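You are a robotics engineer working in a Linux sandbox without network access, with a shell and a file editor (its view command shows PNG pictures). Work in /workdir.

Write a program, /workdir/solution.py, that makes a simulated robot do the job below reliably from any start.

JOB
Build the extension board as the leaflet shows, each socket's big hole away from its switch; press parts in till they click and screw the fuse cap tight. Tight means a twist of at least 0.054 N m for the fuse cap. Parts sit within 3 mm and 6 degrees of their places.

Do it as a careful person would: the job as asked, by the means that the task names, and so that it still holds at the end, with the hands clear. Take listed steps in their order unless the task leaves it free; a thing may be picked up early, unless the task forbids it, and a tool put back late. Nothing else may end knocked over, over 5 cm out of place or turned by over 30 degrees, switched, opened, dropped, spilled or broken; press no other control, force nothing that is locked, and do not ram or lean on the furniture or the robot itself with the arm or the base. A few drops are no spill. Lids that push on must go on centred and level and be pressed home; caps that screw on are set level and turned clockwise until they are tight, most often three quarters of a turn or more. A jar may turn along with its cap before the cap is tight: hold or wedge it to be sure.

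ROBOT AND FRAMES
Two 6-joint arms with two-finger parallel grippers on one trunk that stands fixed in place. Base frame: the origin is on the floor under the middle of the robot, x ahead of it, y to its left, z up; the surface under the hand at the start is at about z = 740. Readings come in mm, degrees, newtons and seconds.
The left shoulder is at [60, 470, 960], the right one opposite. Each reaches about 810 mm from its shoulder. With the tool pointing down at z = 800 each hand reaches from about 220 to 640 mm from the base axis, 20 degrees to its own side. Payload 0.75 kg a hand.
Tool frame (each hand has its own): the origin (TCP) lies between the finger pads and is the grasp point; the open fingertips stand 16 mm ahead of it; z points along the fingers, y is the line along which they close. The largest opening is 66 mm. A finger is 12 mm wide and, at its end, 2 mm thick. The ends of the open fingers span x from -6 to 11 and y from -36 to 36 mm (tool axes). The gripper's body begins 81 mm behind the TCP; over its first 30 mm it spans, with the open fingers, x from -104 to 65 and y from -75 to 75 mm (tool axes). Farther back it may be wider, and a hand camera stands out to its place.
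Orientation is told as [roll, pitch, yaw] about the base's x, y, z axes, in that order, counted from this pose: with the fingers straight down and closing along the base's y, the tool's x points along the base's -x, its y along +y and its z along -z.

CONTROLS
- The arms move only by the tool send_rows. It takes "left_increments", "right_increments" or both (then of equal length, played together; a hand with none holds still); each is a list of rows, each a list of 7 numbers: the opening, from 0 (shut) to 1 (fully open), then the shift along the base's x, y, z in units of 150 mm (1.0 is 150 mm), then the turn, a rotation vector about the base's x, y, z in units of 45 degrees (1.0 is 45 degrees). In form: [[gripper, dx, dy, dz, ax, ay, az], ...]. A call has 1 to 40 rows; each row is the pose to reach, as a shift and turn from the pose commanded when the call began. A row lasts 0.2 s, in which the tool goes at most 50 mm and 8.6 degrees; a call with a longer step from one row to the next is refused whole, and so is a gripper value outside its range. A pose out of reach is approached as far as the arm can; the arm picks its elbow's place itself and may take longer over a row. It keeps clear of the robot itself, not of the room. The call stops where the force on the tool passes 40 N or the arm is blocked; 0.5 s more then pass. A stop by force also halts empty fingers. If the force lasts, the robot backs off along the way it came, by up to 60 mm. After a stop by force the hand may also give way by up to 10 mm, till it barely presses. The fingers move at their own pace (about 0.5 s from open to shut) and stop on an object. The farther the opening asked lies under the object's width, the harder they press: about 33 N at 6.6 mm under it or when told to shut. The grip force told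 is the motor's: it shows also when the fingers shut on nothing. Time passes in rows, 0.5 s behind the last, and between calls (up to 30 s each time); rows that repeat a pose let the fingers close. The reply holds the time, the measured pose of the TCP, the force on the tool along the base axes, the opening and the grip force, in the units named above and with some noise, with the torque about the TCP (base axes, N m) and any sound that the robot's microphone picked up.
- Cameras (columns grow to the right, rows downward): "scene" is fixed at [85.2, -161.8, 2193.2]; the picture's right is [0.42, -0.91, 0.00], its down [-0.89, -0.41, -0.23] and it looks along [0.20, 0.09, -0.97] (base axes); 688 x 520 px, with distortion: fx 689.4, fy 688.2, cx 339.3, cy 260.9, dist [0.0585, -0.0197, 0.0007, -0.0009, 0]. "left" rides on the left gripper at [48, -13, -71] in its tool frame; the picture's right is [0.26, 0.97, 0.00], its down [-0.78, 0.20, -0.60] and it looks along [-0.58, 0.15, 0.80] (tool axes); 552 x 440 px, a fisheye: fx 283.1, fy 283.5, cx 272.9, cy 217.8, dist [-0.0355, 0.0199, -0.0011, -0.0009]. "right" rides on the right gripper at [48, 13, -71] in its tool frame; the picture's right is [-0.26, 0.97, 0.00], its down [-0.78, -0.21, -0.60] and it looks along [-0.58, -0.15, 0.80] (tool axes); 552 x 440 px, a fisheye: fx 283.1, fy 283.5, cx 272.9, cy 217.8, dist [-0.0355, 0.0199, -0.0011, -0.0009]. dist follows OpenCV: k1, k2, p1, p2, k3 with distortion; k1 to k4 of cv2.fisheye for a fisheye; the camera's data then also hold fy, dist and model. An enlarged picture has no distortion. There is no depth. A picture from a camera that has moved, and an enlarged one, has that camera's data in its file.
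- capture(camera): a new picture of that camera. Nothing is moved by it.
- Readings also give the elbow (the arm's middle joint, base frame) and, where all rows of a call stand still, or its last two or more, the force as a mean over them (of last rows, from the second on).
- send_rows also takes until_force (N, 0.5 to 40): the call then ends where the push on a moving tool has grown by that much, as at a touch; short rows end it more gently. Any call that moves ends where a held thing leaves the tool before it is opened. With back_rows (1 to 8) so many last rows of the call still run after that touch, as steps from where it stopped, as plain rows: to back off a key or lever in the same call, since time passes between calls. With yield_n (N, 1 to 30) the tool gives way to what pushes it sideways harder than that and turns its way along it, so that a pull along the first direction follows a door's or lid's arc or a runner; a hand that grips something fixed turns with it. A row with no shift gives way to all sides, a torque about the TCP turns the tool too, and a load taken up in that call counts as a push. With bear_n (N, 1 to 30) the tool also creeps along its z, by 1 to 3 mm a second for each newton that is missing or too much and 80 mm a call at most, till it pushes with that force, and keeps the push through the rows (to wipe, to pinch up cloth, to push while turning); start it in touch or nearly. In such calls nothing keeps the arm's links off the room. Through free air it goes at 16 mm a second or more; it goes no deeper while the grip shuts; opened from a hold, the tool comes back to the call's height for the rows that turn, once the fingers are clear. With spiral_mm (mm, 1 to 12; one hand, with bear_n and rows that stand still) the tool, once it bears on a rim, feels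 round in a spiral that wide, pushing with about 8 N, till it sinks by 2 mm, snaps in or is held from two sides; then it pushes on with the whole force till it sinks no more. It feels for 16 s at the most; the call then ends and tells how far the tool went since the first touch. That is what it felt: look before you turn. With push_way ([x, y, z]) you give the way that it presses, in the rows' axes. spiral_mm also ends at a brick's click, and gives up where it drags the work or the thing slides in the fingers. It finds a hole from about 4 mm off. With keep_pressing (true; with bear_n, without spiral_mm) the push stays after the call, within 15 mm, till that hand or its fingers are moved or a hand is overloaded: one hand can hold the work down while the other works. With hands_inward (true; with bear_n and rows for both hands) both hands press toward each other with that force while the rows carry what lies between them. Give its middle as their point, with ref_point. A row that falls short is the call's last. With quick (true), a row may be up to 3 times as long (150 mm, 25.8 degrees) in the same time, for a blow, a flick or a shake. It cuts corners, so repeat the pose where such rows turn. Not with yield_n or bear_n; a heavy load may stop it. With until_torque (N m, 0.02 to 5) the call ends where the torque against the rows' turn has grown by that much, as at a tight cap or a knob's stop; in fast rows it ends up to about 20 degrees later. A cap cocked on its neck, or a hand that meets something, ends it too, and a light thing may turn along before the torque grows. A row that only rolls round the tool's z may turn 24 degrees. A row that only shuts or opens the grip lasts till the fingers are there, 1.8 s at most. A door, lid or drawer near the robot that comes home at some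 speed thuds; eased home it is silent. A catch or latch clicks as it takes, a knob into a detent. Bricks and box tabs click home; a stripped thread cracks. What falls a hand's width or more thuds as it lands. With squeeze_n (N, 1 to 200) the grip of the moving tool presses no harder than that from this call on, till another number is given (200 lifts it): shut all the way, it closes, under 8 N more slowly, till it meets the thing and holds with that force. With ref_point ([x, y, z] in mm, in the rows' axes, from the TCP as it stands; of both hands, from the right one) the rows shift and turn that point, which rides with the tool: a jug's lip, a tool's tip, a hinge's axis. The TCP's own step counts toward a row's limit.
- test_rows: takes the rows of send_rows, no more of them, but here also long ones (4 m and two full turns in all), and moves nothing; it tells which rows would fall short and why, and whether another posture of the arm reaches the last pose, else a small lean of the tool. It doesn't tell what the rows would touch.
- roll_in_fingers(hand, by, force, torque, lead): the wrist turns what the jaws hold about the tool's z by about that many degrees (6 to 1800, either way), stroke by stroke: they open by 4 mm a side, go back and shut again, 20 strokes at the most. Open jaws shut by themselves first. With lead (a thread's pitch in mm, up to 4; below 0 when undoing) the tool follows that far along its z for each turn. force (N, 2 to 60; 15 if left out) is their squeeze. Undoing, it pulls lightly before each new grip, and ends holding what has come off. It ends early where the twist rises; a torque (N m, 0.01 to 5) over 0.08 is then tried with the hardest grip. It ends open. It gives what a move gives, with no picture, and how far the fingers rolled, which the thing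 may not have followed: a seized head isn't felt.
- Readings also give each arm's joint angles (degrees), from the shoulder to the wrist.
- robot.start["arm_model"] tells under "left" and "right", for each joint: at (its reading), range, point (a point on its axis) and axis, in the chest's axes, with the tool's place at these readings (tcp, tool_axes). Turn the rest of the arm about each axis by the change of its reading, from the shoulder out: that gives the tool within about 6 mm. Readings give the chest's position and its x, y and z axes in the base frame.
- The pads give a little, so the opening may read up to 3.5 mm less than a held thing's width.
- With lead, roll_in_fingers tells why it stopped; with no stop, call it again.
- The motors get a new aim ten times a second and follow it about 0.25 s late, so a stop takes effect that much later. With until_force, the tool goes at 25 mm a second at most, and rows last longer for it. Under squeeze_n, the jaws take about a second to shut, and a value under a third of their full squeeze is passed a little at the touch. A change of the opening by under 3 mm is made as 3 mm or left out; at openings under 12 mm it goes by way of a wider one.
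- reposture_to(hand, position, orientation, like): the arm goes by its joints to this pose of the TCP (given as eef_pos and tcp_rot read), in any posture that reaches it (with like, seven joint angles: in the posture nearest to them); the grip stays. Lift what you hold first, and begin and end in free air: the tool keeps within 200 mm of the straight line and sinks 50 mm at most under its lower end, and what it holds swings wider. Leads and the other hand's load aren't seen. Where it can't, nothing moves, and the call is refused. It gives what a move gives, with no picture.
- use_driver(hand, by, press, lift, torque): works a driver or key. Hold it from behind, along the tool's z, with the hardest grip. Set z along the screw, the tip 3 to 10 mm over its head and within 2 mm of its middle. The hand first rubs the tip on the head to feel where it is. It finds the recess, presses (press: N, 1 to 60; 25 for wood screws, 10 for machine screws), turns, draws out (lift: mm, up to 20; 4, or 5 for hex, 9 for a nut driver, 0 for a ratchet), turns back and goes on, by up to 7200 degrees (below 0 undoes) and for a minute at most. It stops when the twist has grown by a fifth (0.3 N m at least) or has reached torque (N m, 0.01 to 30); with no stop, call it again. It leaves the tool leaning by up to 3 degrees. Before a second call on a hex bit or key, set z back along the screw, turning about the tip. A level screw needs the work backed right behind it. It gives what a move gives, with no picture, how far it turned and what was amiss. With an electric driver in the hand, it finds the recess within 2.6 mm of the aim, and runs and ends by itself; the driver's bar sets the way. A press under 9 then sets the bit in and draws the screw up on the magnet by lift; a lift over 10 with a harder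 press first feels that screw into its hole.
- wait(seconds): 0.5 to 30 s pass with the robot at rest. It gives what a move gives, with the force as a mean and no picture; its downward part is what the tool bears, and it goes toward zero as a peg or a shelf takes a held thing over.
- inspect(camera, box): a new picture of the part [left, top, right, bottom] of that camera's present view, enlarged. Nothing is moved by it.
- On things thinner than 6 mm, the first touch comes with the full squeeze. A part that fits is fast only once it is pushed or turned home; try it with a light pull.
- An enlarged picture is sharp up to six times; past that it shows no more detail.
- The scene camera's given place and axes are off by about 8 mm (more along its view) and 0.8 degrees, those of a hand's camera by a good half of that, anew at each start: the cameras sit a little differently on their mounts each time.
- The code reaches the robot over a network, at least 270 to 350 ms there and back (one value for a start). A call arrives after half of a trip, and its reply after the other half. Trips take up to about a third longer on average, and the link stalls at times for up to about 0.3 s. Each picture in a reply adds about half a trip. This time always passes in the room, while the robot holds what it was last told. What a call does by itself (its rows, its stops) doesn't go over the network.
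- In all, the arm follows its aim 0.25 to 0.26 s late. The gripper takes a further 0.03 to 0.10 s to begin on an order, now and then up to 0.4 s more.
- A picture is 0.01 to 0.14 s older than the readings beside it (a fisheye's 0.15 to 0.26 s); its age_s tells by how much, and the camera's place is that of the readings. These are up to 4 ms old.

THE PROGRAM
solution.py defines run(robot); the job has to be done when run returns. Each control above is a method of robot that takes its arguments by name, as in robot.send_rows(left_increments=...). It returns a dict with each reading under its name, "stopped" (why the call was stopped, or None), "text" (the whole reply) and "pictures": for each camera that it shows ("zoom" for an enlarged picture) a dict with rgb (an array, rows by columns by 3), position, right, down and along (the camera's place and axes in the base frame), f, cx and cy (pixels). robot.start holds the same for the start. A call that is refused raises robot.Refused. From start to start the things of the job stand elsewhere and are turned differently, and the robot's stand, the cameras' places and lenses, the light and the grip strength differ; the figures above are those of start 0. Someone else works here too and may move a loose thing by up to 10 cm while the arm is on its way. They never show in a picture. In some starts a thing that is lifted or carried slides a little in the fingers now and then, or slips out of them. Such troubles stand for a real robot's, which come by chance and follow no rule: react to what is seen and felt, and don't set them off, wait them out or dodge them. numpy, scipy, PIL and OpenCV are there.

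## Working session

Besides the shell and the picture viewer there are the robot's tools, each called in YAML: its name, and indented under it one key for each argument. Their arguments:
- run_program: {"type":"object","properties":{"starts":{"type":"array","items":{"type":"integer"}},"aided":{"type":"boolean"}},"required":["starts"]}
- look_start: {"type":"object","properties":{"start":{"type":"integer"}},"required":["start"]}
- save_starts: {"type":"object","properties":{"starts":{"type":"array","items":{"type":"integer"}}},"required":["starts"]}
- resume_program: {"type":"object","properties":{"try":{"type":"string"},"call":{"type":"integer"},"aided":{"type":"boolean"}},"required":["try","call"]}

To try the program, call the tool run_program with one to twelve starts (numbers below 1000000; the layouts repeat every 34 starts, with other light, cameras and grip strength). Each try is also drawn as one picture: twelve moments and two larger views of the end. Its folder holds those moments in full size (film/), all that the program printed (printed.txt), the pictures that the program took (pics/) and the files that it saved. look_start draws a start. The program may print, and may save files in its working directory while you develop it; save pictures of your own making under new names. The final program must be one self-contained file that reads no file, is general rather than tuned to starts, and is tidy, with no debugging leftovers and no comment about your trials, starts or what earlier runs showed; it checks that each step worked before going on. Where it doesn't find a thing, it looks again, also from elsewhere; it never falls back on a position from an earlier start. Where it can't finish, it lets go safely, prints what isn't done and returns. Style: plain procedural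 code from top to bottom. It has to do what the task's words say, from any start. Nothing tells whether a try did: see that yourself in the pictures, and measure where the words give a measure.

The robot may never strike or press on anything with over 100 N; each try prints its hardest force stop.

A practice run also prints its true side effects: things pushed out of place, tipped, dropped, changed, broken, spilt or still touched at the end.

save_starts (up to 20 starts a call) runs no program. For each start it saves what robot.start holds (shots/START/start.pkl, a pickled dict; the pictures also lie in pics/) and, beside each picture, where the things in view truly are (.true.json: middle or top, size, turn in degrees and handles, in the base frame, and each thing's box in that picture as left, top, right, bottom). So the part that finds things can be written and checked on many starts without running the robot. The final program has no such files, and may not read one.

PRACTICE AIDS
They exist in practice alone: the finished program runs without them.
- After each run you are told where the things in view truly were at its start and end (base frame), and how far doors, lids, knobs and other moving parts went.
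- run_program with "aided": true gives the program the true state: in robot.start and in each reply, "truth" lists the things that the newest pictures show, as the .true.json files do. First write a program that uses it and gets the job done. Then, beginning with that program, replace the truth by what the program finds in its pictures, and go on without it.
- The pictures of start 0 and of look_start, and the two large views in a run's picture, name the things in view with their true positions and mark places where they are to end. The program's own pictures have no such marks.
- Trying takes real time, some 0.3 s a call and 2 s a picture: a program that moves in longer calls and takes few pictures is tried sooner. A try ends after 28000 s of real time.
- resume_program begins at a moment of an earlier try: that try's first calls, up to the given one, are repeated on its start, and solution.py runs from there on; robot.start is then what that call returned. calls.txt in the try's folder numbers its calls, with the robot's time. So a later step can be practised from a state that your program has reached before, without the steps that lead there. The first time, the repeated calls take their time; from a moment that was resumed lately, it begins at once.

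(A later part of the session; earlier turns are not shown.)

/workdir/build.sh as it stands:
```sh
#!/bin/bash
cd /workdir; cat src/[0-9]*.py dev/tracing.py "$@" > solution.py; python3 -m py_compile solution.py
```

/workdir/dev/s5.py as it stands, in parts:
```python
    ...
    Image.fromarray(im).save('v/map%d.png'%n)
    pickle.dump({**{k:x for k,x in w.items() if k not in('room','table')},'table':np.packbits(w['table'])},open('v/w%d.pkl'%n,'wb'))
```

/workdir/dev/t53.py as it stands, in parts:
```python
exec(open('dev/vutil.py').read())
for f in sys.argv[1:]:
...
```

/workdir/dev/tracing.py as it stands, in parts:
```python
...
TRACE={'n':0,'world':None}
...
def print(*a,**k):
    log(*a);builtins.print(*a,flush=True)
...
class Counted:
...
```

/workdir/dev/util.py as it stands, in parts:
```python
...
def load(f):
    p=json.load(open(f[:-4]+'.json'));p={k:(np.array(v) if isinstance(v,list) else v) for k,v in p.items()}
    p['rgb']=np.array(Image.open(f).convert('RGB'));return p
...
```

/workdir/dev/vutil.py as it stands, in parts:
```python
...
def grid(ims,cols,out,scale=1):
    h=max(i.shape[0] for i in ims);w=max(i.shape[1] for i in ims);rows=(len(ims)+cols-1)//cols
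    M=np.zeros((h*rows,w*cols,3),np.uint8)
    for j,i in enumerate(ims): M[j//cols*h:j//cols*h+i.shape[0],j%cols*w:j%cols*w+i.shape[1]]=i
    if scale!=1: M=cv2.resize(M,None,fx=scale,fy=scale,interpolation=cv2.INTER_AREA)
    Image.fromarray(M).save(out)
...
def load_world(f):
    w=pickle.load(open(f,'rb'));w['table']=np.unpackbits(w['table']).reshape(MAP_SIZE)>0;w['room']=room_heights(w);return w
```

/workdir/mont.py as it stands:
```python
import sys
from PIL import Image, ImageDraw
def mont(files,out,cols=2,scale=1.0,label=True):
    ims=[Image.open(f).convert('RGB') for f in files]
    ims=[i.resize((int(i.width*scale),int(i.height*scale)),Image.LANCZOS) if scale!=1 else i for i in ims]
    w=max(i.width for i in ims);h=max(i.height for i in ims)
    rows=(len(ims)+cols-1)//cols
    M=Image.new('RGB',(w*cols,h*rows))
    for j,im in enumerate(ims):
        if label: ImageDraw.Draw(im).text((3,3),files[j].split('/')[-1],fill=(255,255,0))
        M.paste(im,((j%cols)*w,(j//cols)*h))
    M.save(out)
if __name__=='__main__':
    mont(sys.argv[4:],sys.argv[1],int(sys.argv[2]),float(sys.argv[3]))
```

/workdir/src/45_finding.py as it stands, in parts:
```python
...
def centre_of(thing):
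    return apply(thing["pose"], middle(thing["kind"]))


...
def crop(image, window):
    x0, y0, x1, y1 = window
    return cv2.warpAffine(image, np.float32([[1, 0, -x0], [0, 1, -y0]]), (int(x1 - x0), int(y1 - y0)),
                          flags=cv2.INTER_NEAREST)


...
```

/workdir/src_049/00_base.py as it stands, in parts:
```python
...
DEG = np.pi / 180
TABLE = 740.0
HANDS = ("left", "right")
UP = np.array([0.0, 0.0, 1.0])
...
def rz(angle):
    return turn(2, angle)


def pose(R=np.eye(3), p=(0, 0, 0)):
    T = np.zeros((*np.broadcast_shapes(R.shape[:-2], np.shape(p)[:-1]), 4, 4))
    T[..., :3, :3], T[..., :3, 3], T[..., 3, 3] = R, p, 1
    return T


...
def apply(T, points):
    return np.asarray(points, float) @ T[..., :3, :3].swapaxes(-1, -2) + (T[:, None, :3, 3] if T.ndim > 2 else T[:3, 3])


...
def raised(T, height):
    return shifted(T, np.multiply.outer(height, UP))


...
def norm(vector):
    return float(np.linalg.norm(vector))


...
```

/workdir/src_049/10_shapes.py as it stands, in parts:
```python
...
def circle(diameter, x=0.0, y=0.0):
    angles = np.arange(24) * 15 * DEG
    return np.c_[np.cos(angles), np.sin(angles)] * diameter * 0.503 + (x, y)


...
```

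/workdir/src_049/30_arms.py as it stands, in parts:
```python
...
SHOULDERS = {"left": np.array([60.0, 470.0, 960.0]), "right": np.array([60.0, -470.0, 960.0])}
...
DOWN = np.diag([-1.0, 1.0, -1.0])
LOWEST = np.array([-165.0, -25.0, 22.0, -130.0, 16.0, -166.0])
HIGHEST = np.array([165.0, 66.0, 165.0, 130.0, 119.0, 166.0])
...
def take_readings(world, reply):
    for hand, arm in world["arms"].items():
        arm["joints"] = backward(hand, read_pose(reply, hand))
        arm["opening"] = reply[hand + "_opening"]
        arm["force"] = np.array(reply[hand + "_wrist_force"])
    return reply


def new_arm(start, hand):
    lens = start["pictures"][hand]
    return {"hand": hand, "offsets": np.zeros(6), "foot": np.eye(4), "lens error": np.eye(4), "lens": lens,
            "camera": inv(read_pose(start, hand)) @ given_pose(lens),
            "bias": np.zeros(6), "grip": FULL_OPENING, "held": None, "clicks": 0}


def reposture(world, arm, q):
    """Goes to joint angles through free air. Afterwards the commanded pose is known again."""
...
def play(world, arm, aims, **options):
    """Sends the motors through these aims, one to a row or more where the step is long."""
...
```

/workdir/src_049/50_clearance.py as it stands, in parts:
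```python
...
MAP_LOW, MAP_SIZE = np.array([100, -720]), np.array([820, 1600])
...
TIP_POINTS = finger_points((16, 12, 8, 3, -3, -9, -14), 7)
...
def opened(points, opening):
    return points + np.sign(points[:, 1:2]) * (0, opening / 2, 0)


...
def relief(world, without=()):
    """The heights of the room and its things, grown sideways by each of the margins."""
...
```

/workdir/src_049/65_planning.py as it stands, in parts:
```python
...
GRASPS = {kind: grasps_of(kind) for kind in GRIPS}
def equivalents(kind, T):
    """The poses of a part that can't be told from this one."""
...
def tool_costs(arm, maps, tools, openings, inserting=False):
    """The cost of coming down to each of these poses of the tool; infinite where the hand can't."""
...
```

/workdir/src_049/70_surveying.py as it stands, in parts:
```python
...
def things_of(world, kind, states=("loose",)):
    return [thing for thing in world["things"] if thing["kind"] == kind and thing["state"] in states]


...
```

```bash
cd /workdir && tail -n 24 /tmp/bash_jobs.1000/4d5ca6e3bd4d/stdout; python3 mont.py v/a.png 2 0.75 runs/049_start20/o0{28,30,34,38}.jpg
```

```text
v/w0.pkl
v/w10.pkl
v/w12.pkl
v/w15.pkl
v/w17.pkl surge guard(639,53) inf->inf
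v/w19.pkl switch(571,11) 4.0->4.0
v/w21.pkl switch(562,70) 2.7->4.2
v/w24.pkl
v/w3.pkl lamp(623,139) inf->inf switch(590,82) inf->inf
v/w32.pkl lamp(590,-54) inf->inf
v/w5.pkl
v/w8.pkl socket(589,-6) inf->inf live rail(238,448) inf->inf
v/w1.pkl
v/w11.pkl lamp(591,-40) inf->inf
v/w14.pkl live rail(226,418) inf->inf switch(567,-38) 4.0->inf
v/w16.pkl switch(654,115) inf->inf
v/w18.pkl switch(630,41) inf->inf
v/w20.pkl
v/w22.pkl switch(607,-16) inf->inf
v/w25.pkl holder(183,586) inf->inf
v/w31.pkl
v/w4.pkl
v/w7.pkl holder(608,62) inf->inf
v/w9.pkl
```

View /workdir/v/a.png

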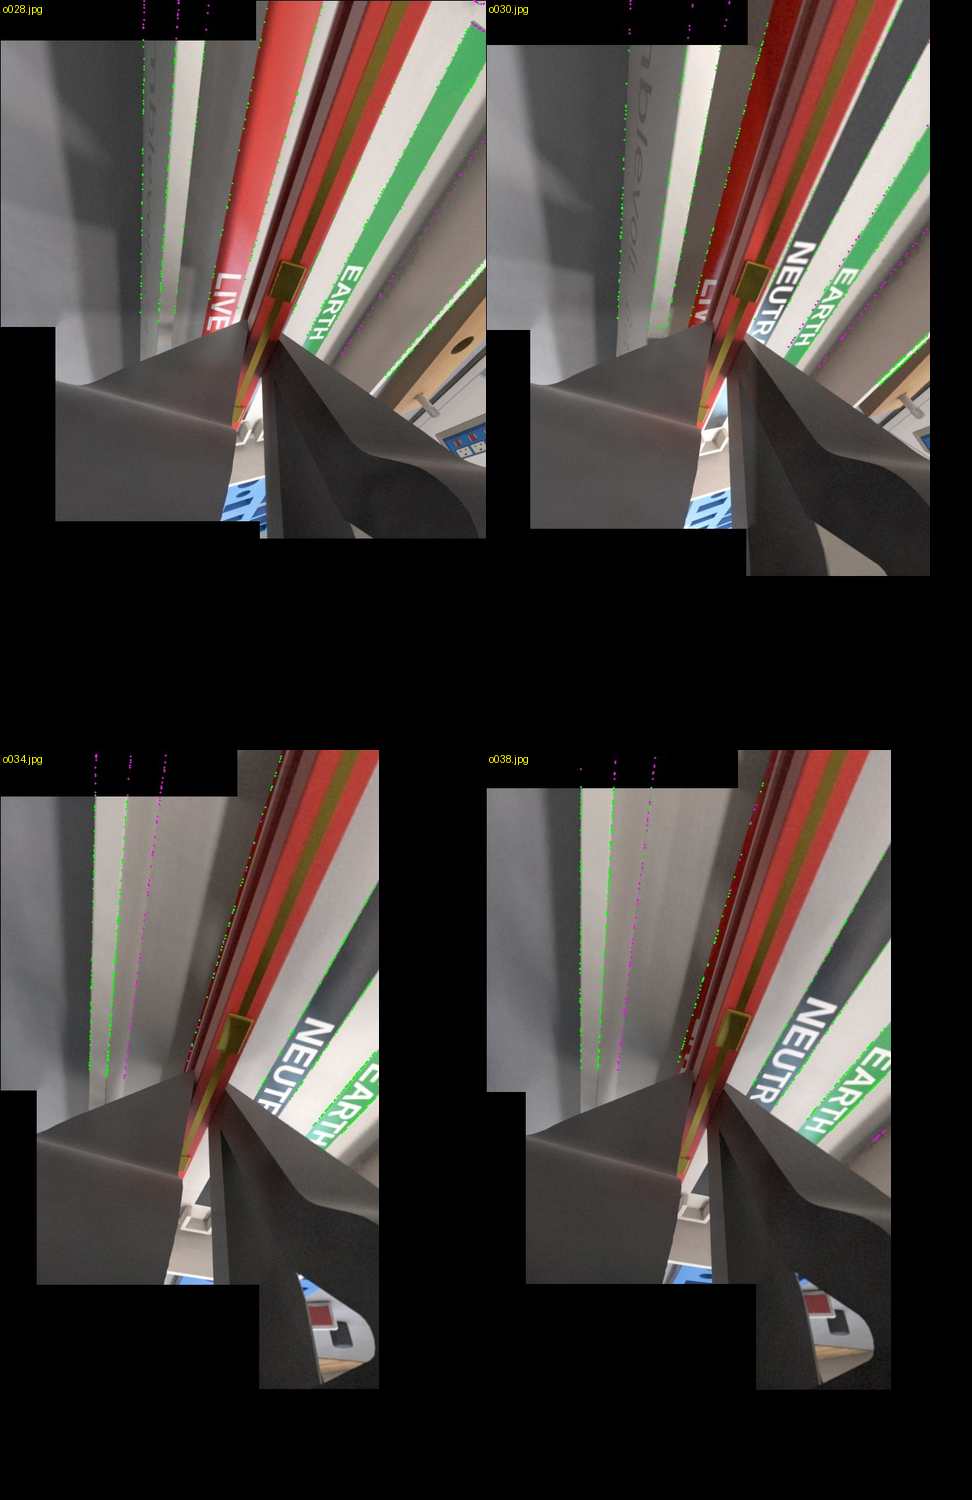

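```bash
cd /workdir && cat > dev/t54.py <<'EOF'
exec(open('dev/vutil.py').read())
CASES=[(17,'surge guard',639,53),(3,'lamp',623,139),(3,'switch',590,82),(32,'lamp',590,-54),(8,'socket',589,-6),(8,'live rail',238,448),(11,'lamp',591,-40),(14,'live rail',226,418),(14,'switch',567,-38),(16,'switch',654,115),(18,'switch',630,41),(22,'switch',607,-16),(7,'holder',608,62),(21,'switch',562,70)]
ims=[]
for n,kind,x,y in CASES:
    w=load_world('v/w%d.pkl'%n);t=min(things_of(w,kind),key=lambda t:norm(centre_of(t)[:2]-(x,y)))
    maps=relief(w,[t]);G=GRASPS[kind];E=equivalents(kind,t['pose'])
    base=(E[:,None]@G['poses']).reshape(-1,4,4);wd=np.resize(G['widths'],len(base))
    s='';c=centre_of(t)
    for name,vals in(('yaw',(0,10,20,30,45)),('roll',(10,20,30))):
        s+=' '+name
        for a in vals:
            best=np.inf
            for sg in(1,-1):
                if name=='yaw': T=pose(p=c)@pose(rz(sg*a))@pose(p=-c)@base
                else:
                    ax=np.cross(base[:,:3,1],UP);ax/=np.linalg.norm(ax,axis=1,keepdims=True)+1e-9
                    R=Rotation.from_rotvec(ax*sg*a*DEG).as_matrix();pv=apply(base,np.array([[2.,0,9]]))[:,0]
                    T=pose(p=pv)@pose(R)@pose(p=-pv)@base
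                    low=np.array([apply(B,opened(TIP_POINTS,o+8))[:,2].min() for B,o in zip(T,wd)]);T=raised(T,np.clip(TABLE+1.5-low,0,6))
                for arm in w['arms'].values(): best=min(best,tool_costs(arm,maps,T,np.minimum(wd+(10 if name=='yaw' else 8),66)).min())
            s+=' %d:%.1f'%(a,best)
    print(n,kind,c[:2].round(),[round(norm((c-S)[:2])) for S in SHOULDERS.values()],s)
    h=relief(w)[0];im=np.clip((h-TABLE)*4,0,255).astype(np.uint8)[::-1,::-1];im=np.dstack([im]*3).copy()
    u,v=int(MAP_SIZE[1]-(c[1]-MAP_LOW[1])),int(MAP_SIZE[0]-(c[0]-MAP_LOW[0]));cv2.circle(im,(u,v),40,(255,0,0),2);cv2.putText(im,str(n),(u-220,v-90),0,1,(0,200,0),2)
    ims.append(crop(im,(u-230,v-120,u+230,v+200)))
grid(ims,5,'v/a.png',.7)
EOF
python3 dev/t54.py
```

```text
17 surge guard [640.  54.] [714, 781]  yaw 0:inf 10:inf 20:inf 30:inf 45:inf roll 10:inf 20:inf 30:inf
3 lamp [624. 139.] [654, 830]  yaw 0:inf 10:inf 20:inf 30:inf 45:inf roll 10:inf 20:inf 30:6.2
3 switch [591.  82.] [657, 766]  yaw 0:inf 10:inf 20:inf 30:4.8 45:4.2 roll 10:inf 20:4.8 30:3.1
32 lamp [591. -54.] [746, 674]  yaw 0:inf 10:inf 20:inf 30:inf 45:4.3 roll 10:inf 20:2.9 30:inf
8 socket [589.  -7.] [712, 703]  yaw 0:inf 10:inf 20:5.7 30:3.7 45:3.7 roll 10:inf 20:5.3 30:4.9
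8 live rail [238. 449.] [180, 936]  yaw 0:inf 10:2.3 20:0.2 30:0.2 45:0.2 roll 10:0.2 20:0.3 30:0.7
11 lamp [592. -40.] [737, 684]  yaw 0:inf 10:inf 20:inf 30:inf 45:2.8 roll 10:inf 20:3.2 30:4.1
14 live rail [227. 418.] [175, 904]  yaw 0:inf 10:2.3 20:0.3 30:0.3 45:0.2 roll 10:0.4 20:0.3 30:0.7
14 switch [567. -38.] [718, 666]  yaw 0:4.0 10:2.1 20:1.5 30:1.5 45:1.6 roll 10:1.5 20:1.4 30:2.4
16 switch [654. 115.] [692, 834]  yaw 0:6.9 10:4.4 20:4.4 30:6.8 45:inf roll 10:5.5 20:inf 30:inf
18 switch [630.  42.] [713, 766]  yaw 0:inf 10:inf 20:inf 30:inf 45:inf roll 10:inf 20:inf 30:inf
22 switch [607. -17.] [732, 711]  yaw 0:inf 10:inf 20:inf 30:inf 45:inf roll 10:inf 20:inf 30:inf
7 holder [608.  63.] [683, 765]  yaw 0:inf 10:4.7 20:2.8 30:2.7 45:2.7 roll 10:5.1 20:3.8 30:2.9
21 switch [563.  71.] [642, 738]  yaw 0:2.7 10:2.7 20:2.3 30:1.7 45:1.1 roll 10:1.4 20:2.3 30:inf
```

View /workdir/v/a.png

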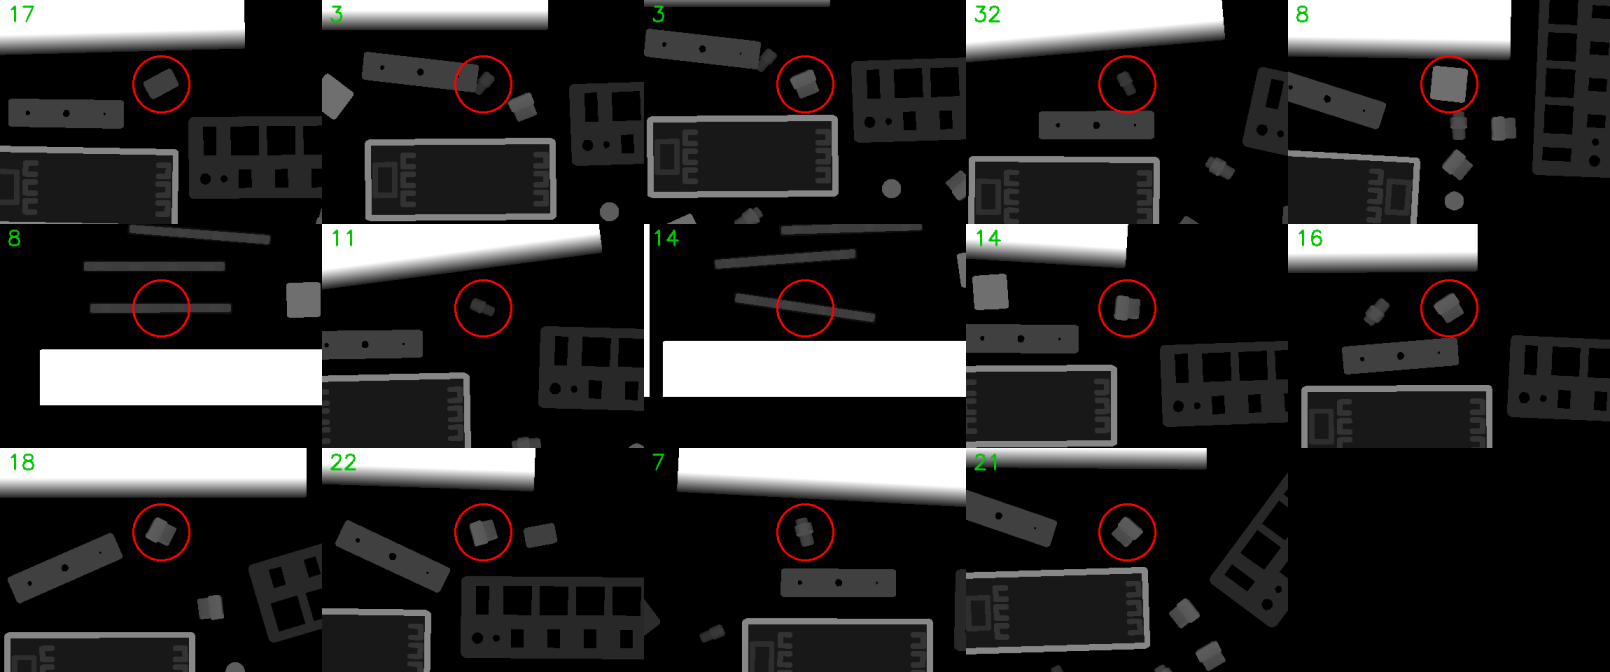

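```bash
cd /workdir && python3 - <<'EOF'
import pickle
st=pickle.load(open('shots/0/start.pkl','rb'))
m=st['arm_model']['left']
print(m.keys() if isinstance(m,dict) else type(m))
for k,v in m.items():
    if isinstance(v,list) and isinstance(v[0],dict):
        for j in v: print(j)
    else: print(k,v)
EOF
grep -rn "66" src_old/*.py | grep -i -E "high|range|limit" | head
```

```text
dict_keys(['at', 'range', 'point', 'axis', 'slides', 'tcp', 'tool_axes'])
at [43.45, 18.45, 0.0, 78.99, -0.03, 83.58, 43.19]
range [[-175.0, 175.0], [-104.0, 70.0], [0.0, 0.0], [2.0, 178.0], [-175.0, 175.0], [-105.0, 126.0], [-175.0, 175.0]]
point [[60.0, 470.0, -48.0], [60.0, 470.0, 0.0], [60.0, 470.0, 0.0], [169.9, 365.8, 265.7], [313.9, 229.5, 239.8], [385.9, 161.3, 226.8], [384.6, 162.6, 122.1]]
axis [[0.0, 0.0, -1.0], [0.6877, 0.726, 0.0], [0.0, 0.0, 0.0], [0.6877, 0.726, 0.0], [-0.7199, 0.6819, 0.1296], [0.6878, 0.7259, 0.0006], [0.0126, -0.0127, 0.9998]]
slides [False, False, False, False, False, False, False]
tcp [383.5, 163.8, 27.1]
tool_axes [[-0.9999, 0.0038, 0.0118], [0.0039, 0.9999, 0.0126], [-0.0118, 0.0127, -0.9999]]
src_old/30_arms.py:9:HIGHEST = np.array([165.0, 66.0, 165.0, 130.0, 119.0, 166.0])
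```

```bash
cd /workdir && cat > dev/x1.py <<'EOF'
def run(robot):
    robot=Counted(robot);world={"robot": robot, "arms": {hand: new_arm(robot.start, hand) for hand in HANDS}, "moves": 0}
    TRACE['world']=world;take_readings(world,robot.start);arm=world['arms']['right']
    reposture(world,arm,np.array([0,50,45,0,45,0.]))
    for q2,q3 in ((62,30),(65,30),(67,30),(68,30),(69,30),(69.7,30),(70.5,30),(68,22),(68,18),(68,15),(68,13),(68,30)):
        q=np.array([0,q2,q3,0,45,0.])
        try: r=play(world,arm,np.linspace(arm['aim'],q,4)[1:].tolist()+[q]*2)
        except robot.Refused as e: print('refused',e);continue
        print(q2,q3,arm['joints'],r['right_joint angles'],r['stopped'],[l[:150] for l in r['text'].split('\n') if 'allow' in l or 'reach' in l])
        if arm['unsure']: reposture(world,arm,np.array([0,60,35,0,45,0.]))
    for q2 in (67,68.5,69.7):
        try: reposture(world,arm,np.array([0,q2,30,0,45,0.]));print('rep',q2,arm['joints'])
        except robot.Refused as e: print('refused',q2,e)
EOF
./build.sh dev/x1.py
```

```text
(no output)
```

run_program:
  starts: [17]

```text
start 17: the program ran to its end; ended at 28 s after 16 calls; force stops 0; side effects: none; picture: runs/050_start17/film.png
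truly, at the start (base frame, mm): board shell middle [503.0, 178.0, 757.0], turned -90.0 degrees; earth rail middle [441.0, 541.0, 748.0], turned -97.0 degrees; neutral rail middle [372.0, 463.0, 748.0], turned -98.0 degrees; live rail middle [286.0, 486.0, 748.0], turned -96.0 degrees; cartridge fuse middle [614.0, 150.0, 760.0], turned -89.0 degrees; surge guard middle [657.0, 66.0, 748.0], turned 29.0 degrees; grid frame middle [632.0, 537.0, 746.0], turned -18.0 degrees; socket module middle [565.0, 389.0, 754.0], turned 172.0 degrees; switch module middle [514.0, -314.0, 751.0], turned -28.0 degrees; socket module middle [448.0, 372.0, 754.0], turned 73.0 degrees; switch module middle [404.0, 68.0, 751.0], turned -160.0 degrees; socket module middle [325.0, 137.0, 754.0], turned -44.0 degrees; switch module middle [457.0, -186.0, 751.0], turned -12.0 degrees; socket module middle [372.0, -187.0, 754.0], turned 153.0 degrees; switch module middle [310.0, -126.0, 751.0], turned 16.0 degrees; charging module middle [367.0, -75.0, 751.0], turned -143.0 degrees
truly, at the end (base frame, mm): board shell middle [503.0, 178.0, 757.0], turned -90.0 degrees; earth rail middle [441.0, 541.0, 748.0], turned -97.0 degrees; neutral rail middle [372.0, 463.0, 748.0], turned -98.0 degrees; live rail middle [286.0, 486.0, 748.0], turned -96.0 degrees; cartridge fuse middle [614.0, 150.0, 760.0], turned -89.0 degrees; surge guard middle [657.0, 66.0, 748.0], turned 29.0 degrees; grid frame middle [632.0, 537.0, 746.0], turned -18.0 degrees; socket module middle [565.0, 389.0, 754.0], turned 172.0 degrees; socket module middle [448.0, 372.0, 754.0], turned 73.0 degrees; switch module middle [404.0, 68.0, 751.0], turned -160.0 degrees; socket module middle [325.0, 137.0, 754.0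], turned -44.0 degrees; switch module middle [457.0, -186.0, 751.0], turned -12.0 degrees; socket module middle [372.0, -187.0, 754.0], turned 153.0 degrees; switch module middle [310.0, -126.0, 751.0], turned 16.0 degrees; charging module middle [367.0, -75.0, 751.0], turned -143.0 degrees; pilot lamp middle [398.0, 195.0, 747.0], turned 107.0 degrees
62 30 [-0.02 62.51 30.93 -0.12 45.16  0.07] [0.0, 62.6, 0.0, 30.7, -0.1, 45.3, 0.0] None ["right joints allow a turn about the tool's z of: [170.0, -170.0]"]
65 30 [-0.05 64.57 31.85 -0.05 44.38  0.08] [0.0, 64.7, 0.0, 31.7, -0.1, 44.5, 0.1] None ["right joints allow a turn about the tool's z of: [170.0, -170.0]"]
67 30 [-0.02 67.42 30.82 -0.27 45.16  0.17] [0.0, 67.5, 0.0, 30.6, -0.2, 45.4, 0.0] None ["right joints allow a turn about the tool's z of: [170.0, -170.0]"]
68 30 [-0.02 67.74 31.75 -0.27 44.32  0.18] [0.0, 67.7, 0.0, 31.8, -0.2, 44.4, 0.1] None ["right joints allow a turn about the tool's z of: [170.0, -170.0]"]
69 30 [-0.03 69.11 31.05 -0.11 44.75  0.05] [0.0, 69.2, 0.0, 31.0, -0.2, 44.9, 0.1] None ["right joints allow a turn about the tool's z of: [170.0, -170.0]"]
69.7 30 [-0.03 70.2  30.66 -0.11 45.24  0.05] [0.0, 70.3, 0.0, 30.5, -0.2, 45.4, 0.1] None ["right joints allow a turn about the tool's z of: [170.0, -170.0]"]
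70.5 30 [-0.06 70.27 32.11 -0.09 44.22  0.02] [0.0, 70.4, 0.0, 31.8, -0.2, 44.5, 0.1] None ["right joints allow a turn about the tool's z of: [170.0, -170.0]"]
68 22 [ 0.   70.82 21.67 -0.14 45.72  0.1 ] [0.0, 70.8, 0.0, 21.7, -0.1, 45.8, 0.1] None ["right joints allow a turn about the tool's z of: [170.0, -170.0]"]
68 18 [-0.01 70.66 16.02 -0.16 46.62  0.03] [0.0, 70.8, 0.0, 15.6, -0.2, 46.9, 0.0] None ["right joints allow a turn about the tool's z of: [170.0, -170.0]"]
68 15 [ 0.02 69.32 15.45 -0.17 45.23  0.13] [0.0, 70.4, 0.0, 13.3, -0.1, 46.4, 0.0] None ["right joints allow a turn about the tool's z of: [170.0, -170.0]"]
68 13 [ 0.03 69.85 14.94 -0.14 44.62  0.18] [0.0, 70.3, 0.0, 14.0, -0.1, 45.1, 0.1] None ["right joints allow a turn about the tool's z of: [170.0, -170.0]"]
68 30 [ 0.05 69.57 30.92 -0.15 44.51  0.39] [0.0, 69.5, 0.0, 31.0, -0.1, 44.6, 0.3] None ["right joints allow a turn about the tool's z of: [170.0, -170.0]"]
rep 67 [ 0.05 69.62 30.06 -0.2  45.42  0.34]
rep 68.5 [ 0.03 69.4  31.06 -0.25 44.64  0.29]
rep 69.7 [ 0.04 70.06 31.08 -0.19 44.86  0.33]
```

```bash
cd /workdir && sed -i 's/HIGHEST = np.array(\[165.0, 66.0,/HIGHEST = np.array([165.0, 71.5,/; s/LOWEST = np.array(\[-165.0, -25.0, 22.0/LOWEST = np.array([-165.0, -25.0, 20.0/' src/30_arms.py && python3 dev/t54.py
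```

```text
17 surge guard [640.  54.] [714, 781]  yaw 0:inf 10:inf 20:inf 30:inf 45:inf roll 10:3.2 20:5.2 30:6.2
3 lamp [624. 139.] [654, 830]  yaw 0:inf 10:inf 20:inf 30:inf 45:inf roll 10:inf 20:inf 30:4.7
3 switch [591.  82.] [657, 766]  yaw 0:inf 10:inf 20:2.4 30:1.7 45:2.6 roll 10:inf 20:1.6 30:1.7
32 lamp [591. -54.] [746, 674]  yaw 0:1.6 10:1.5 20:1.6 30:2.0 45:2.2 roll 10:1.3 20:1.4 30:1.9
8 socket [589.  -7.] [712, 703]  yaw 0:inf 10:3.4 20:2.2 30:2.0 45:1.9 roll 10:3.3 20:2.1 30:2.3
8 live rail [238. 449.] [180, 936]  yaw 0:inf 10:2.3 20:0.2 30:0.2 45:0.2 roll 10:0.2 20:0.3 30:0.7
11 lamp [592. -40.] [737, 684]  yaw 0:inf 10:inf 20:2.8 30:2.1 45:1.3 roll 10:2.0 20:1.7 30:1.8
14 live rail [227. 418.] [175, 904]  yaw 0:inf 10:2.3 20:0.3 30:0.3 45:0.2 roll 10:0.4 20:0.3 30:0.7
14 switch [567. -38.] [718, 666]  yaw 0:1.4 10:0.9 20:0.8 30:0.8 45:0.8 roll 10:0.7 20:0.8 30:1.0
16 switch [654. 115.] [692, 834]  yaw 0:2.8 10:2.6 20:2.7 30:4.0 45:2.7 roll 10:2.9 20:3.7 30:3.7
18 switch [630.  42.] [713, 766]  yaw 0:3.8 10:3.3 20:3.3 30:3.3 45:inf roll 10:3.5 20:5.0 30:5.4
22 switch [607. -17.] [732, 711]  yaw 0:3.1 10:4.3 20:4.7 30:4.7 45:inf roll 10:2.8 20:3.8 30:5.5
7 holder [608.  63.] [683, 765]  yaw 0:3.7 10:2.0 20:1.3 30:1.4 45:1.4 roll 10:2.6 20:1.6 30:1.3
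21 switch [563.  71.] [642, 738]  yaw 0:1.6 10:1.6 20:0.7 30:0.7 45:0.4 roll 10:0.7 20:1.0 30:inf
```

```bash
cd /workdir && awk '/===== 4 frame/,0' runs/049_start16/log.txt | cut -c1-130 | grep -vE "corners|found" | head -48; echo; awk '/===== 4 frame/,0' runs/049_start12/log.txt | cut -c1-130 | grep -vE "found" | head -42
```

```text
[216] ===== 4 frame 
[216] plan frame left True 1.0 20.5 [584.66 557.96 740.  ] [488.7  186.13 769.92] tilts [0, 0] 
[221] look frame [(0.68)] [ 13.64 -13.43   0.47   0.11  -0.11   0.81] #64
[225] at grasp [ 1.5  -1.75  6.74  0.12 -0.4   0.09] [-7.8 -0.4 13.2] 
Setback: the fingers don't get down round the frame.
[235] plan frame left True 1.0 20.5 [584.66 557.96 740.  ] [488.7  186.13 769.92] tilts [0, 0] 
[240] look frame [(0.67)] [ 16.31 -13.41   0.93   0.17   0.34   0.84] #66
[240] plan frame left True 1.0 20.5 [600.98 544.55 740.93] [488.7  186.13 769.92] tilts [0, 0] 
[245] look frame [(0.54)] [-0.28  0.01 -0.79  0.13 -0.08 -0.07] #67
[247] at grasp [-0.47 -0.28 -0.22 -0.1  -0.32  0.14] [-1.8  0.2  1.3] 
[248] shut 20.1 20.5 [-1.67 -0.29 -2.28 -0.02  0.09 -0.07] [-6.6 -0.4  1.4] 
[250] in hand frame [0.26 0.65 0.58] [ 0.99 -1.15 -0.4  -0.14  0.03 -0.28] #68
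[255] in hand frame [0.6  0.68 0.63] [ 0.93 -1.11 -0.52 -0.4  -0.18 -0.08] #69
[255] board 0.64 [ 0.23  0.31 -0.74  0.36  0.18 -0.12] #70
CHECKPOINT above4 255
[260] in hand frame [0.65 0.68 0.64] [ 0.61 -1.04 -0.47 -0.75 -0.23 -0.15] #71
[260] board 0.67 [ 0.25  0.69 -0.42  0.22  0.63  0.06] #72
[261] above [-1 -1] [-2.69 -3.14 -1.84  3.68 -1.32 -0.08] 
[263] dipped [-2.6  -2.94  3.53  3.78 -1.21 -0.18] [ 0.4 -0.5  3.1] 
[264] stage [ 4.99 -4.62  4.93  4.01 -1.29  0.14] [ 6.6 -5.7 -4. ] 
[265] stage [ 5.77 -5.22  3.6   4.07  0.18  0.09] [-6.1  5.1  1.3] 
[266] stage [ 5.89 -0.67  3.48  4.04  0.08  0.8 ] [ 8.5 -4.9 -2.8] 
[267] stage [ 4.62  0.56  2.02  2.36 -0.03  0.81] [-4.4  4.8  4.3] 
[268] stage [ 3.5  -0.53  0.48  0.48 -0.03  0.62] [-6.9  5.2  8.8] 
[273] in hand frame [0.3  0.65 0.58] [ 0.46 -1.48 -0.52  0.79 -0.9  -0.62] #73
[273] board 0.63 [-2.65 -0.73  1.34 -0.02 -0.12 -0.68] #74
[273] in? 6.8 [-4.11  3.74  3.69  1.89  0.65  1.78] 
[279] in hand frame [0.62 0.62 0.57] [ 0.63 -1.37 -0.55  0.86 -0.76 -0.62] #75
[279] board 0.73 [ 0.09 -0.08  0.21 -0.11 -0.18 -0.  ] #76
[282] above [-1  1] [-2.21 -2.82 -4.48 -3.72 -1.21  0.21] 
[284] dipped [-3.93 -1.14  1.47 -3.32 -1.5   0.22] [ 1.  -0.6  2.9] 
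[285] stage [ 3.46  0.72  3.11 -3.59 -1.38  0.12] [ 7.8 -5.8 -3.4] 
[286] stage [ 5.59 -0.91  3.06 -3.71  0.29  0.19] [-7.6  5.1  0.2] 
[287] stage [ 4.99  1.98  2.53 -3.9   0.71 -0.21] [-12.1   5.4   3.3] 
[288] stage [ 3.97  4.92  2.81 -1.41  0.39 -0.32] [ 7.1 -6.6 -2.6] 
[289] stage [ 3.77  5.    2.05  0.57  0.47 -0.31] [ 6.7 -5.4 -3. ] 
[290] stage [ 2.38  4.06  2.47  0.57  0.27 -0.31] [ 8.  -3.5 -3.2] 
[295] in hand frame [0.57 0.63 0.55] [ 0.51 -1.58 -0.42  1.15 -1.58 -0.51] #77
[295] board 0.58 [ 3.24 -0.52  0.   -0.07 -0.07 -0.33] #78
[295] in? 5.0 [-2.02 -0.76  1.66  0.78  1.15 -0.09] 
[301] in hand frame [0.67 0.72 0.68] [ 0.33 -1.56 -0.54  0.99 -1.61 -0.49] #79
[301] board 0.63 [-0.64  0.17 -1.13  0.26  0.52 -0.12] #80
[302] above [ 1 -1] [-3.68 -2.78 -2.6   3.63  1.71 -0.01] 
[303] dipped [-3.67 -1.31  4.82  3.54  2.01 -0.2 ] [-1.9  1.8  0.2] 
[304] stage [ 4.11 -0.65  2.69  3.62  1.5  -0.2 ] [-6.9  5.4  0.1] 
[305] stage [ 6.7  -2.8   1.37  3.82 -0.17  0.35] [ 4.4 -4.6 -2. ] 
[306] stage [ 6.4   3.23  0.03  3.73 -0.37  0.17] [ 7.7 -4.5 -1.7] 
[311] in hand frame [0.69 0.65 0.56] [ 0.33 -1.56 -0.54  0.99 -1.61 -0.49] #81

[344] ===== 4 frame 
[344] plan frame left True 1.0 20.5 [513.92 360.78 740.  ] [391.38  19.67 770.05] tilts [0, 0] 
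[349] look frame [(0.76)] [-0.82 -2.73  0.77  0.1  -0.02 -0.33] #89
[351] at grasp [-1.27 -0.61 -1.32 -0.21  0.26 -0.02] [-1.3  0.1  1.7] 
[352] shut 20.2 20.5 [-0.97 -0.53 -1.4  -0.05  0.11 -0.02] [-3.6  0.5  4.4] 
[354] in hand frame [0.67 0.92 0.86] [-0.24  0.63  0.53 -0.13 -0.06  0.05] #90
[359] in hand frame [0.44 0.68 0.6 ] [-0.55  0.49  0.37 -0.06 -0.05 -0.11] #91
[359] board 0.77 [-0.48  0.13 -0.73  0.17  0.09 -0.4 ] #92
CHECKPOINT above4 359
[359] corners [-0.97 -1.03  1.87  1.59] [11. 14. 17. 15.] [19. 18. 19. 19.] [57. 57. 57. 57.] 
[364] in hand frame [0.73 0.72 0.67] [-0.55  0.49  0.37 -0.06 -0.05 -0.11] #93
[364] board 0.56 [ 0.22  0.27  0.04  0.07 -0.07  0.13] #94
[365] above [-1  1] [-2.23 -3.19 -2.09 -3.67 -1.35  0.09] 
[367] dipped [-2.31 -3.8   4.9  -3.77 -1.16  0.09] [-2.3  2.8  2.2] 
[368] stage [-1.43 -4.24  5.83 -3.87 -1.6  -0.74] [  7.2 -11.6  -3.5] 
[369] stage [ 3.51 -1.27  3.21 -3.69  0.24  0.16] [-4.7  7.4  0.4] 
[370] stage [ 3.15 -0.15  2.98 -3.69  0.35  0.07] [-8.3  6.9  2.8] 
[371] stage [ 2.55  2.44  2.52 -1.6   0.56 -0.39] [ 4.4 -8.5 -1.3] 
[372] stage [ 1.64  2.77  1.42  0.28  0.14 -0.36] [ 4.4 -7.   1.2] 
[373] stage [ 0.59  2.33  1.12  0.48  0.04 -0.37] [-1.2  2.1 -1.6] 
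[378] in hand frame [0.39 0.63 0.6 ] [-0.53  0.68  0.23 -0.53  0.99 -0.09] #95
[378] board 0.44 [ 2.11  3.42  0.99  0.11 -0.01 -0.39] #96
[378] in? 5.0 [ 0.6  -0.04  1.96  0.94  0.97  0.  ] 
[379] corners [-1.13  1.65  2.01  0.91] [12. 14. 18. 16.] [18. 18. 18. 19.] [57. 56. 57. 57.] 
[384] in hand frame [0.72 0.67 0.58] [-0.53  0.68  0.23 -0.53  0.99 -0.09] #97
[384] board 0.57 [-0.01  0.23 -0.75 -0.08  0.07  0.04] #98
[386] above [1 1] [-2.15 -2.04 -3.25 -3.76  1.57 -0.  ] 
[388] dipped [-1.72 -2.7   3.5  -3.66  1.47 -0.02] [0.5 0.3 1.6] 
[389] stage [ 3.08 -4.47  5.16 -3.95  1.48 -0.31] [-6.8  9.6  0.2] 
[390] stage [ 3.32 -2.59  4.1  -3.74 -0.02 -0.1 ] [ 6.5 -9.8 -3.1] 
[391] stage [ 4.28  0.26  3.65 -3.94 -0.21 -0.1 ] [-8.4  9.4  2. ] 
[392] stage [ 4.94  0.96  4.18 -2.25  0.08 -0.2 ] [ 3.9 -6.7 -2.9] 
[393] stage [ 5.03  2.34  2.35 -0.16 -0.43 -0.04] [ 5.3 -8.3 -1.4] 
[394] stage [ 4.49  1.23  0.04  0.43 -0.83 -0.16] [ 3.7 -5.7 -4. ] 
[399] in hand frame [0.45 0.64 0.58] [-0.67  0.91 -0.4  -1.14  0.73 -0.22] #99
[399] board 0.52 [ 2.12 -3.64  0.4   0.17  0.1  -0.1 ] #100
[399] in? 8.9 [ 0.61 -0.09  5.12  1.05 -1.25  0.09] 
[400] corners [1.49 1.5  1.43 1.06] [10. 13. 17. 15.] [18. 17. 18. 18.] [56. 56. 57. 57.] 
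[405] in hand frame [0.7  0.65 0.58] [-0.67  0.91 -0.4  -1.14  0.73 -0.22] #101
[405] board 0.55 [ 0.05  0.5  -0.75 -0.52 -0.11 -0.16] #102
[406] above [ 1 -1] [-2.56 -3.49 -3.28  3.59  1.35 -0.08] 
[407] dipped [-3.01 -2.96  3.21  3.49  1.55 -0.09] [-2.8  2.4  1. ] 
```

```bash
cd /workdir && python3 mont.py v/a.png 3 0.6 runs/049_start16/o0{64,67,69,70,72,74}.jpg runs/049_start12/o0{92,95,96}.jpg; for d in runs/048_* runs/049_*; do echo $d $(grep -E "plan frame" $d/log.txt | head -1 | cut -d' ' -f4,7) $(grep -E "TRIES frame" $d/log.txt | cut -d' ' -f4) '|' $(grep -E "plan cover.*True" $d/log.txt | head -1 | cut -d' ' -f4,7) $(grep -E "TRIES cover" $d/log.txt | cut -d' ' -f4) '| rails' $(grep -E "TRIES .* rail" $d/log.txt | cut -d' ' -f5) '| rest' $(grep -E "TRIES (surge|charger|socket|switch|holder|lamp|fuse|cap)" $d/log.txt | awk '{printf "%s%s ",substr($3,1,2),$NF}'); done
```

```text
runs/048_start0 left 20.5 1 | right 56.8 1 | rails 1 1 1 4 | rest su1 ch1 so1 so1 so1 so1 sw1 sw1 sw1 sw1 ho1 la1 fu1 ca1 ca1
runs/048_start1 left 20.5 1 | | rails 2 1 1 | rest su1 ch1 so1 so1 so1 so1 sw1 sw1 sw1
runs/048_start4 | | rails | rest
runs/048_start9 left 20.5 2 | right 56.8 1 | rails 1 1 1 | rest su2 ch1 so1 so1 so1 so1 sw1 sw1 sw1 sw3 ho1 la1 fu1 ca4
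runs/049_start10 left 20.5 2 | left 56.8 2 | rails 1 1 1 | rest su1 ch1 so1 so1 so1 so2 sw2 sw1 sw1 sw1 ho1 la1 fu4 ca2 ca3 ca1
runs/049_start12 left 20.5 2 | | rails 1 1 1 | rest su1
runs/049_start15 left 20.5 1 | left 56.8 3 | rails 2 1 1 | rest su3 ch2 so1 so1 so1 so1 sw1 sw1 sw1 sw1 ho1 la2
runs/049_start16 left 20.5 3 | | rails 1 1 1 | rest su1
runs/049_start18 left 20.5 1 | | rails 1 1 3 | rest su1
runs/049_start19 left 20.5 2 | | rails 3 1 1 | rest su1 ch1 so1 so1 so1 so1 sw1 sw2 sw2
runs/049_start20 | | rails 1 | rest
runs/049_start21 left 20.5 2 | | rails 1 1 1 | rest su1 ch1 so1 so1 so1 so1 sw1 sw1 sw1
runs/049_start22 left 20.5 1 | | rails 1 1 1 | rest su1
runs/049_start3 left 20.5 2 | | rails 1 1 1 1 | rest su2 ch1 so1 so1 so1 so1 sw1 sw1 sw1
runs/049_start5 left 20.5 1 | left 56.8 2 | rails 1 1 1 | rest su1 ch1 so1 so1 so2 so1 sw1 sw1 sw1 sw1 ho2 la2
runs/049_start7 left 20.5 4 | | rails 4 1 1 | rest su1 ch1 so1 so1 so2
```

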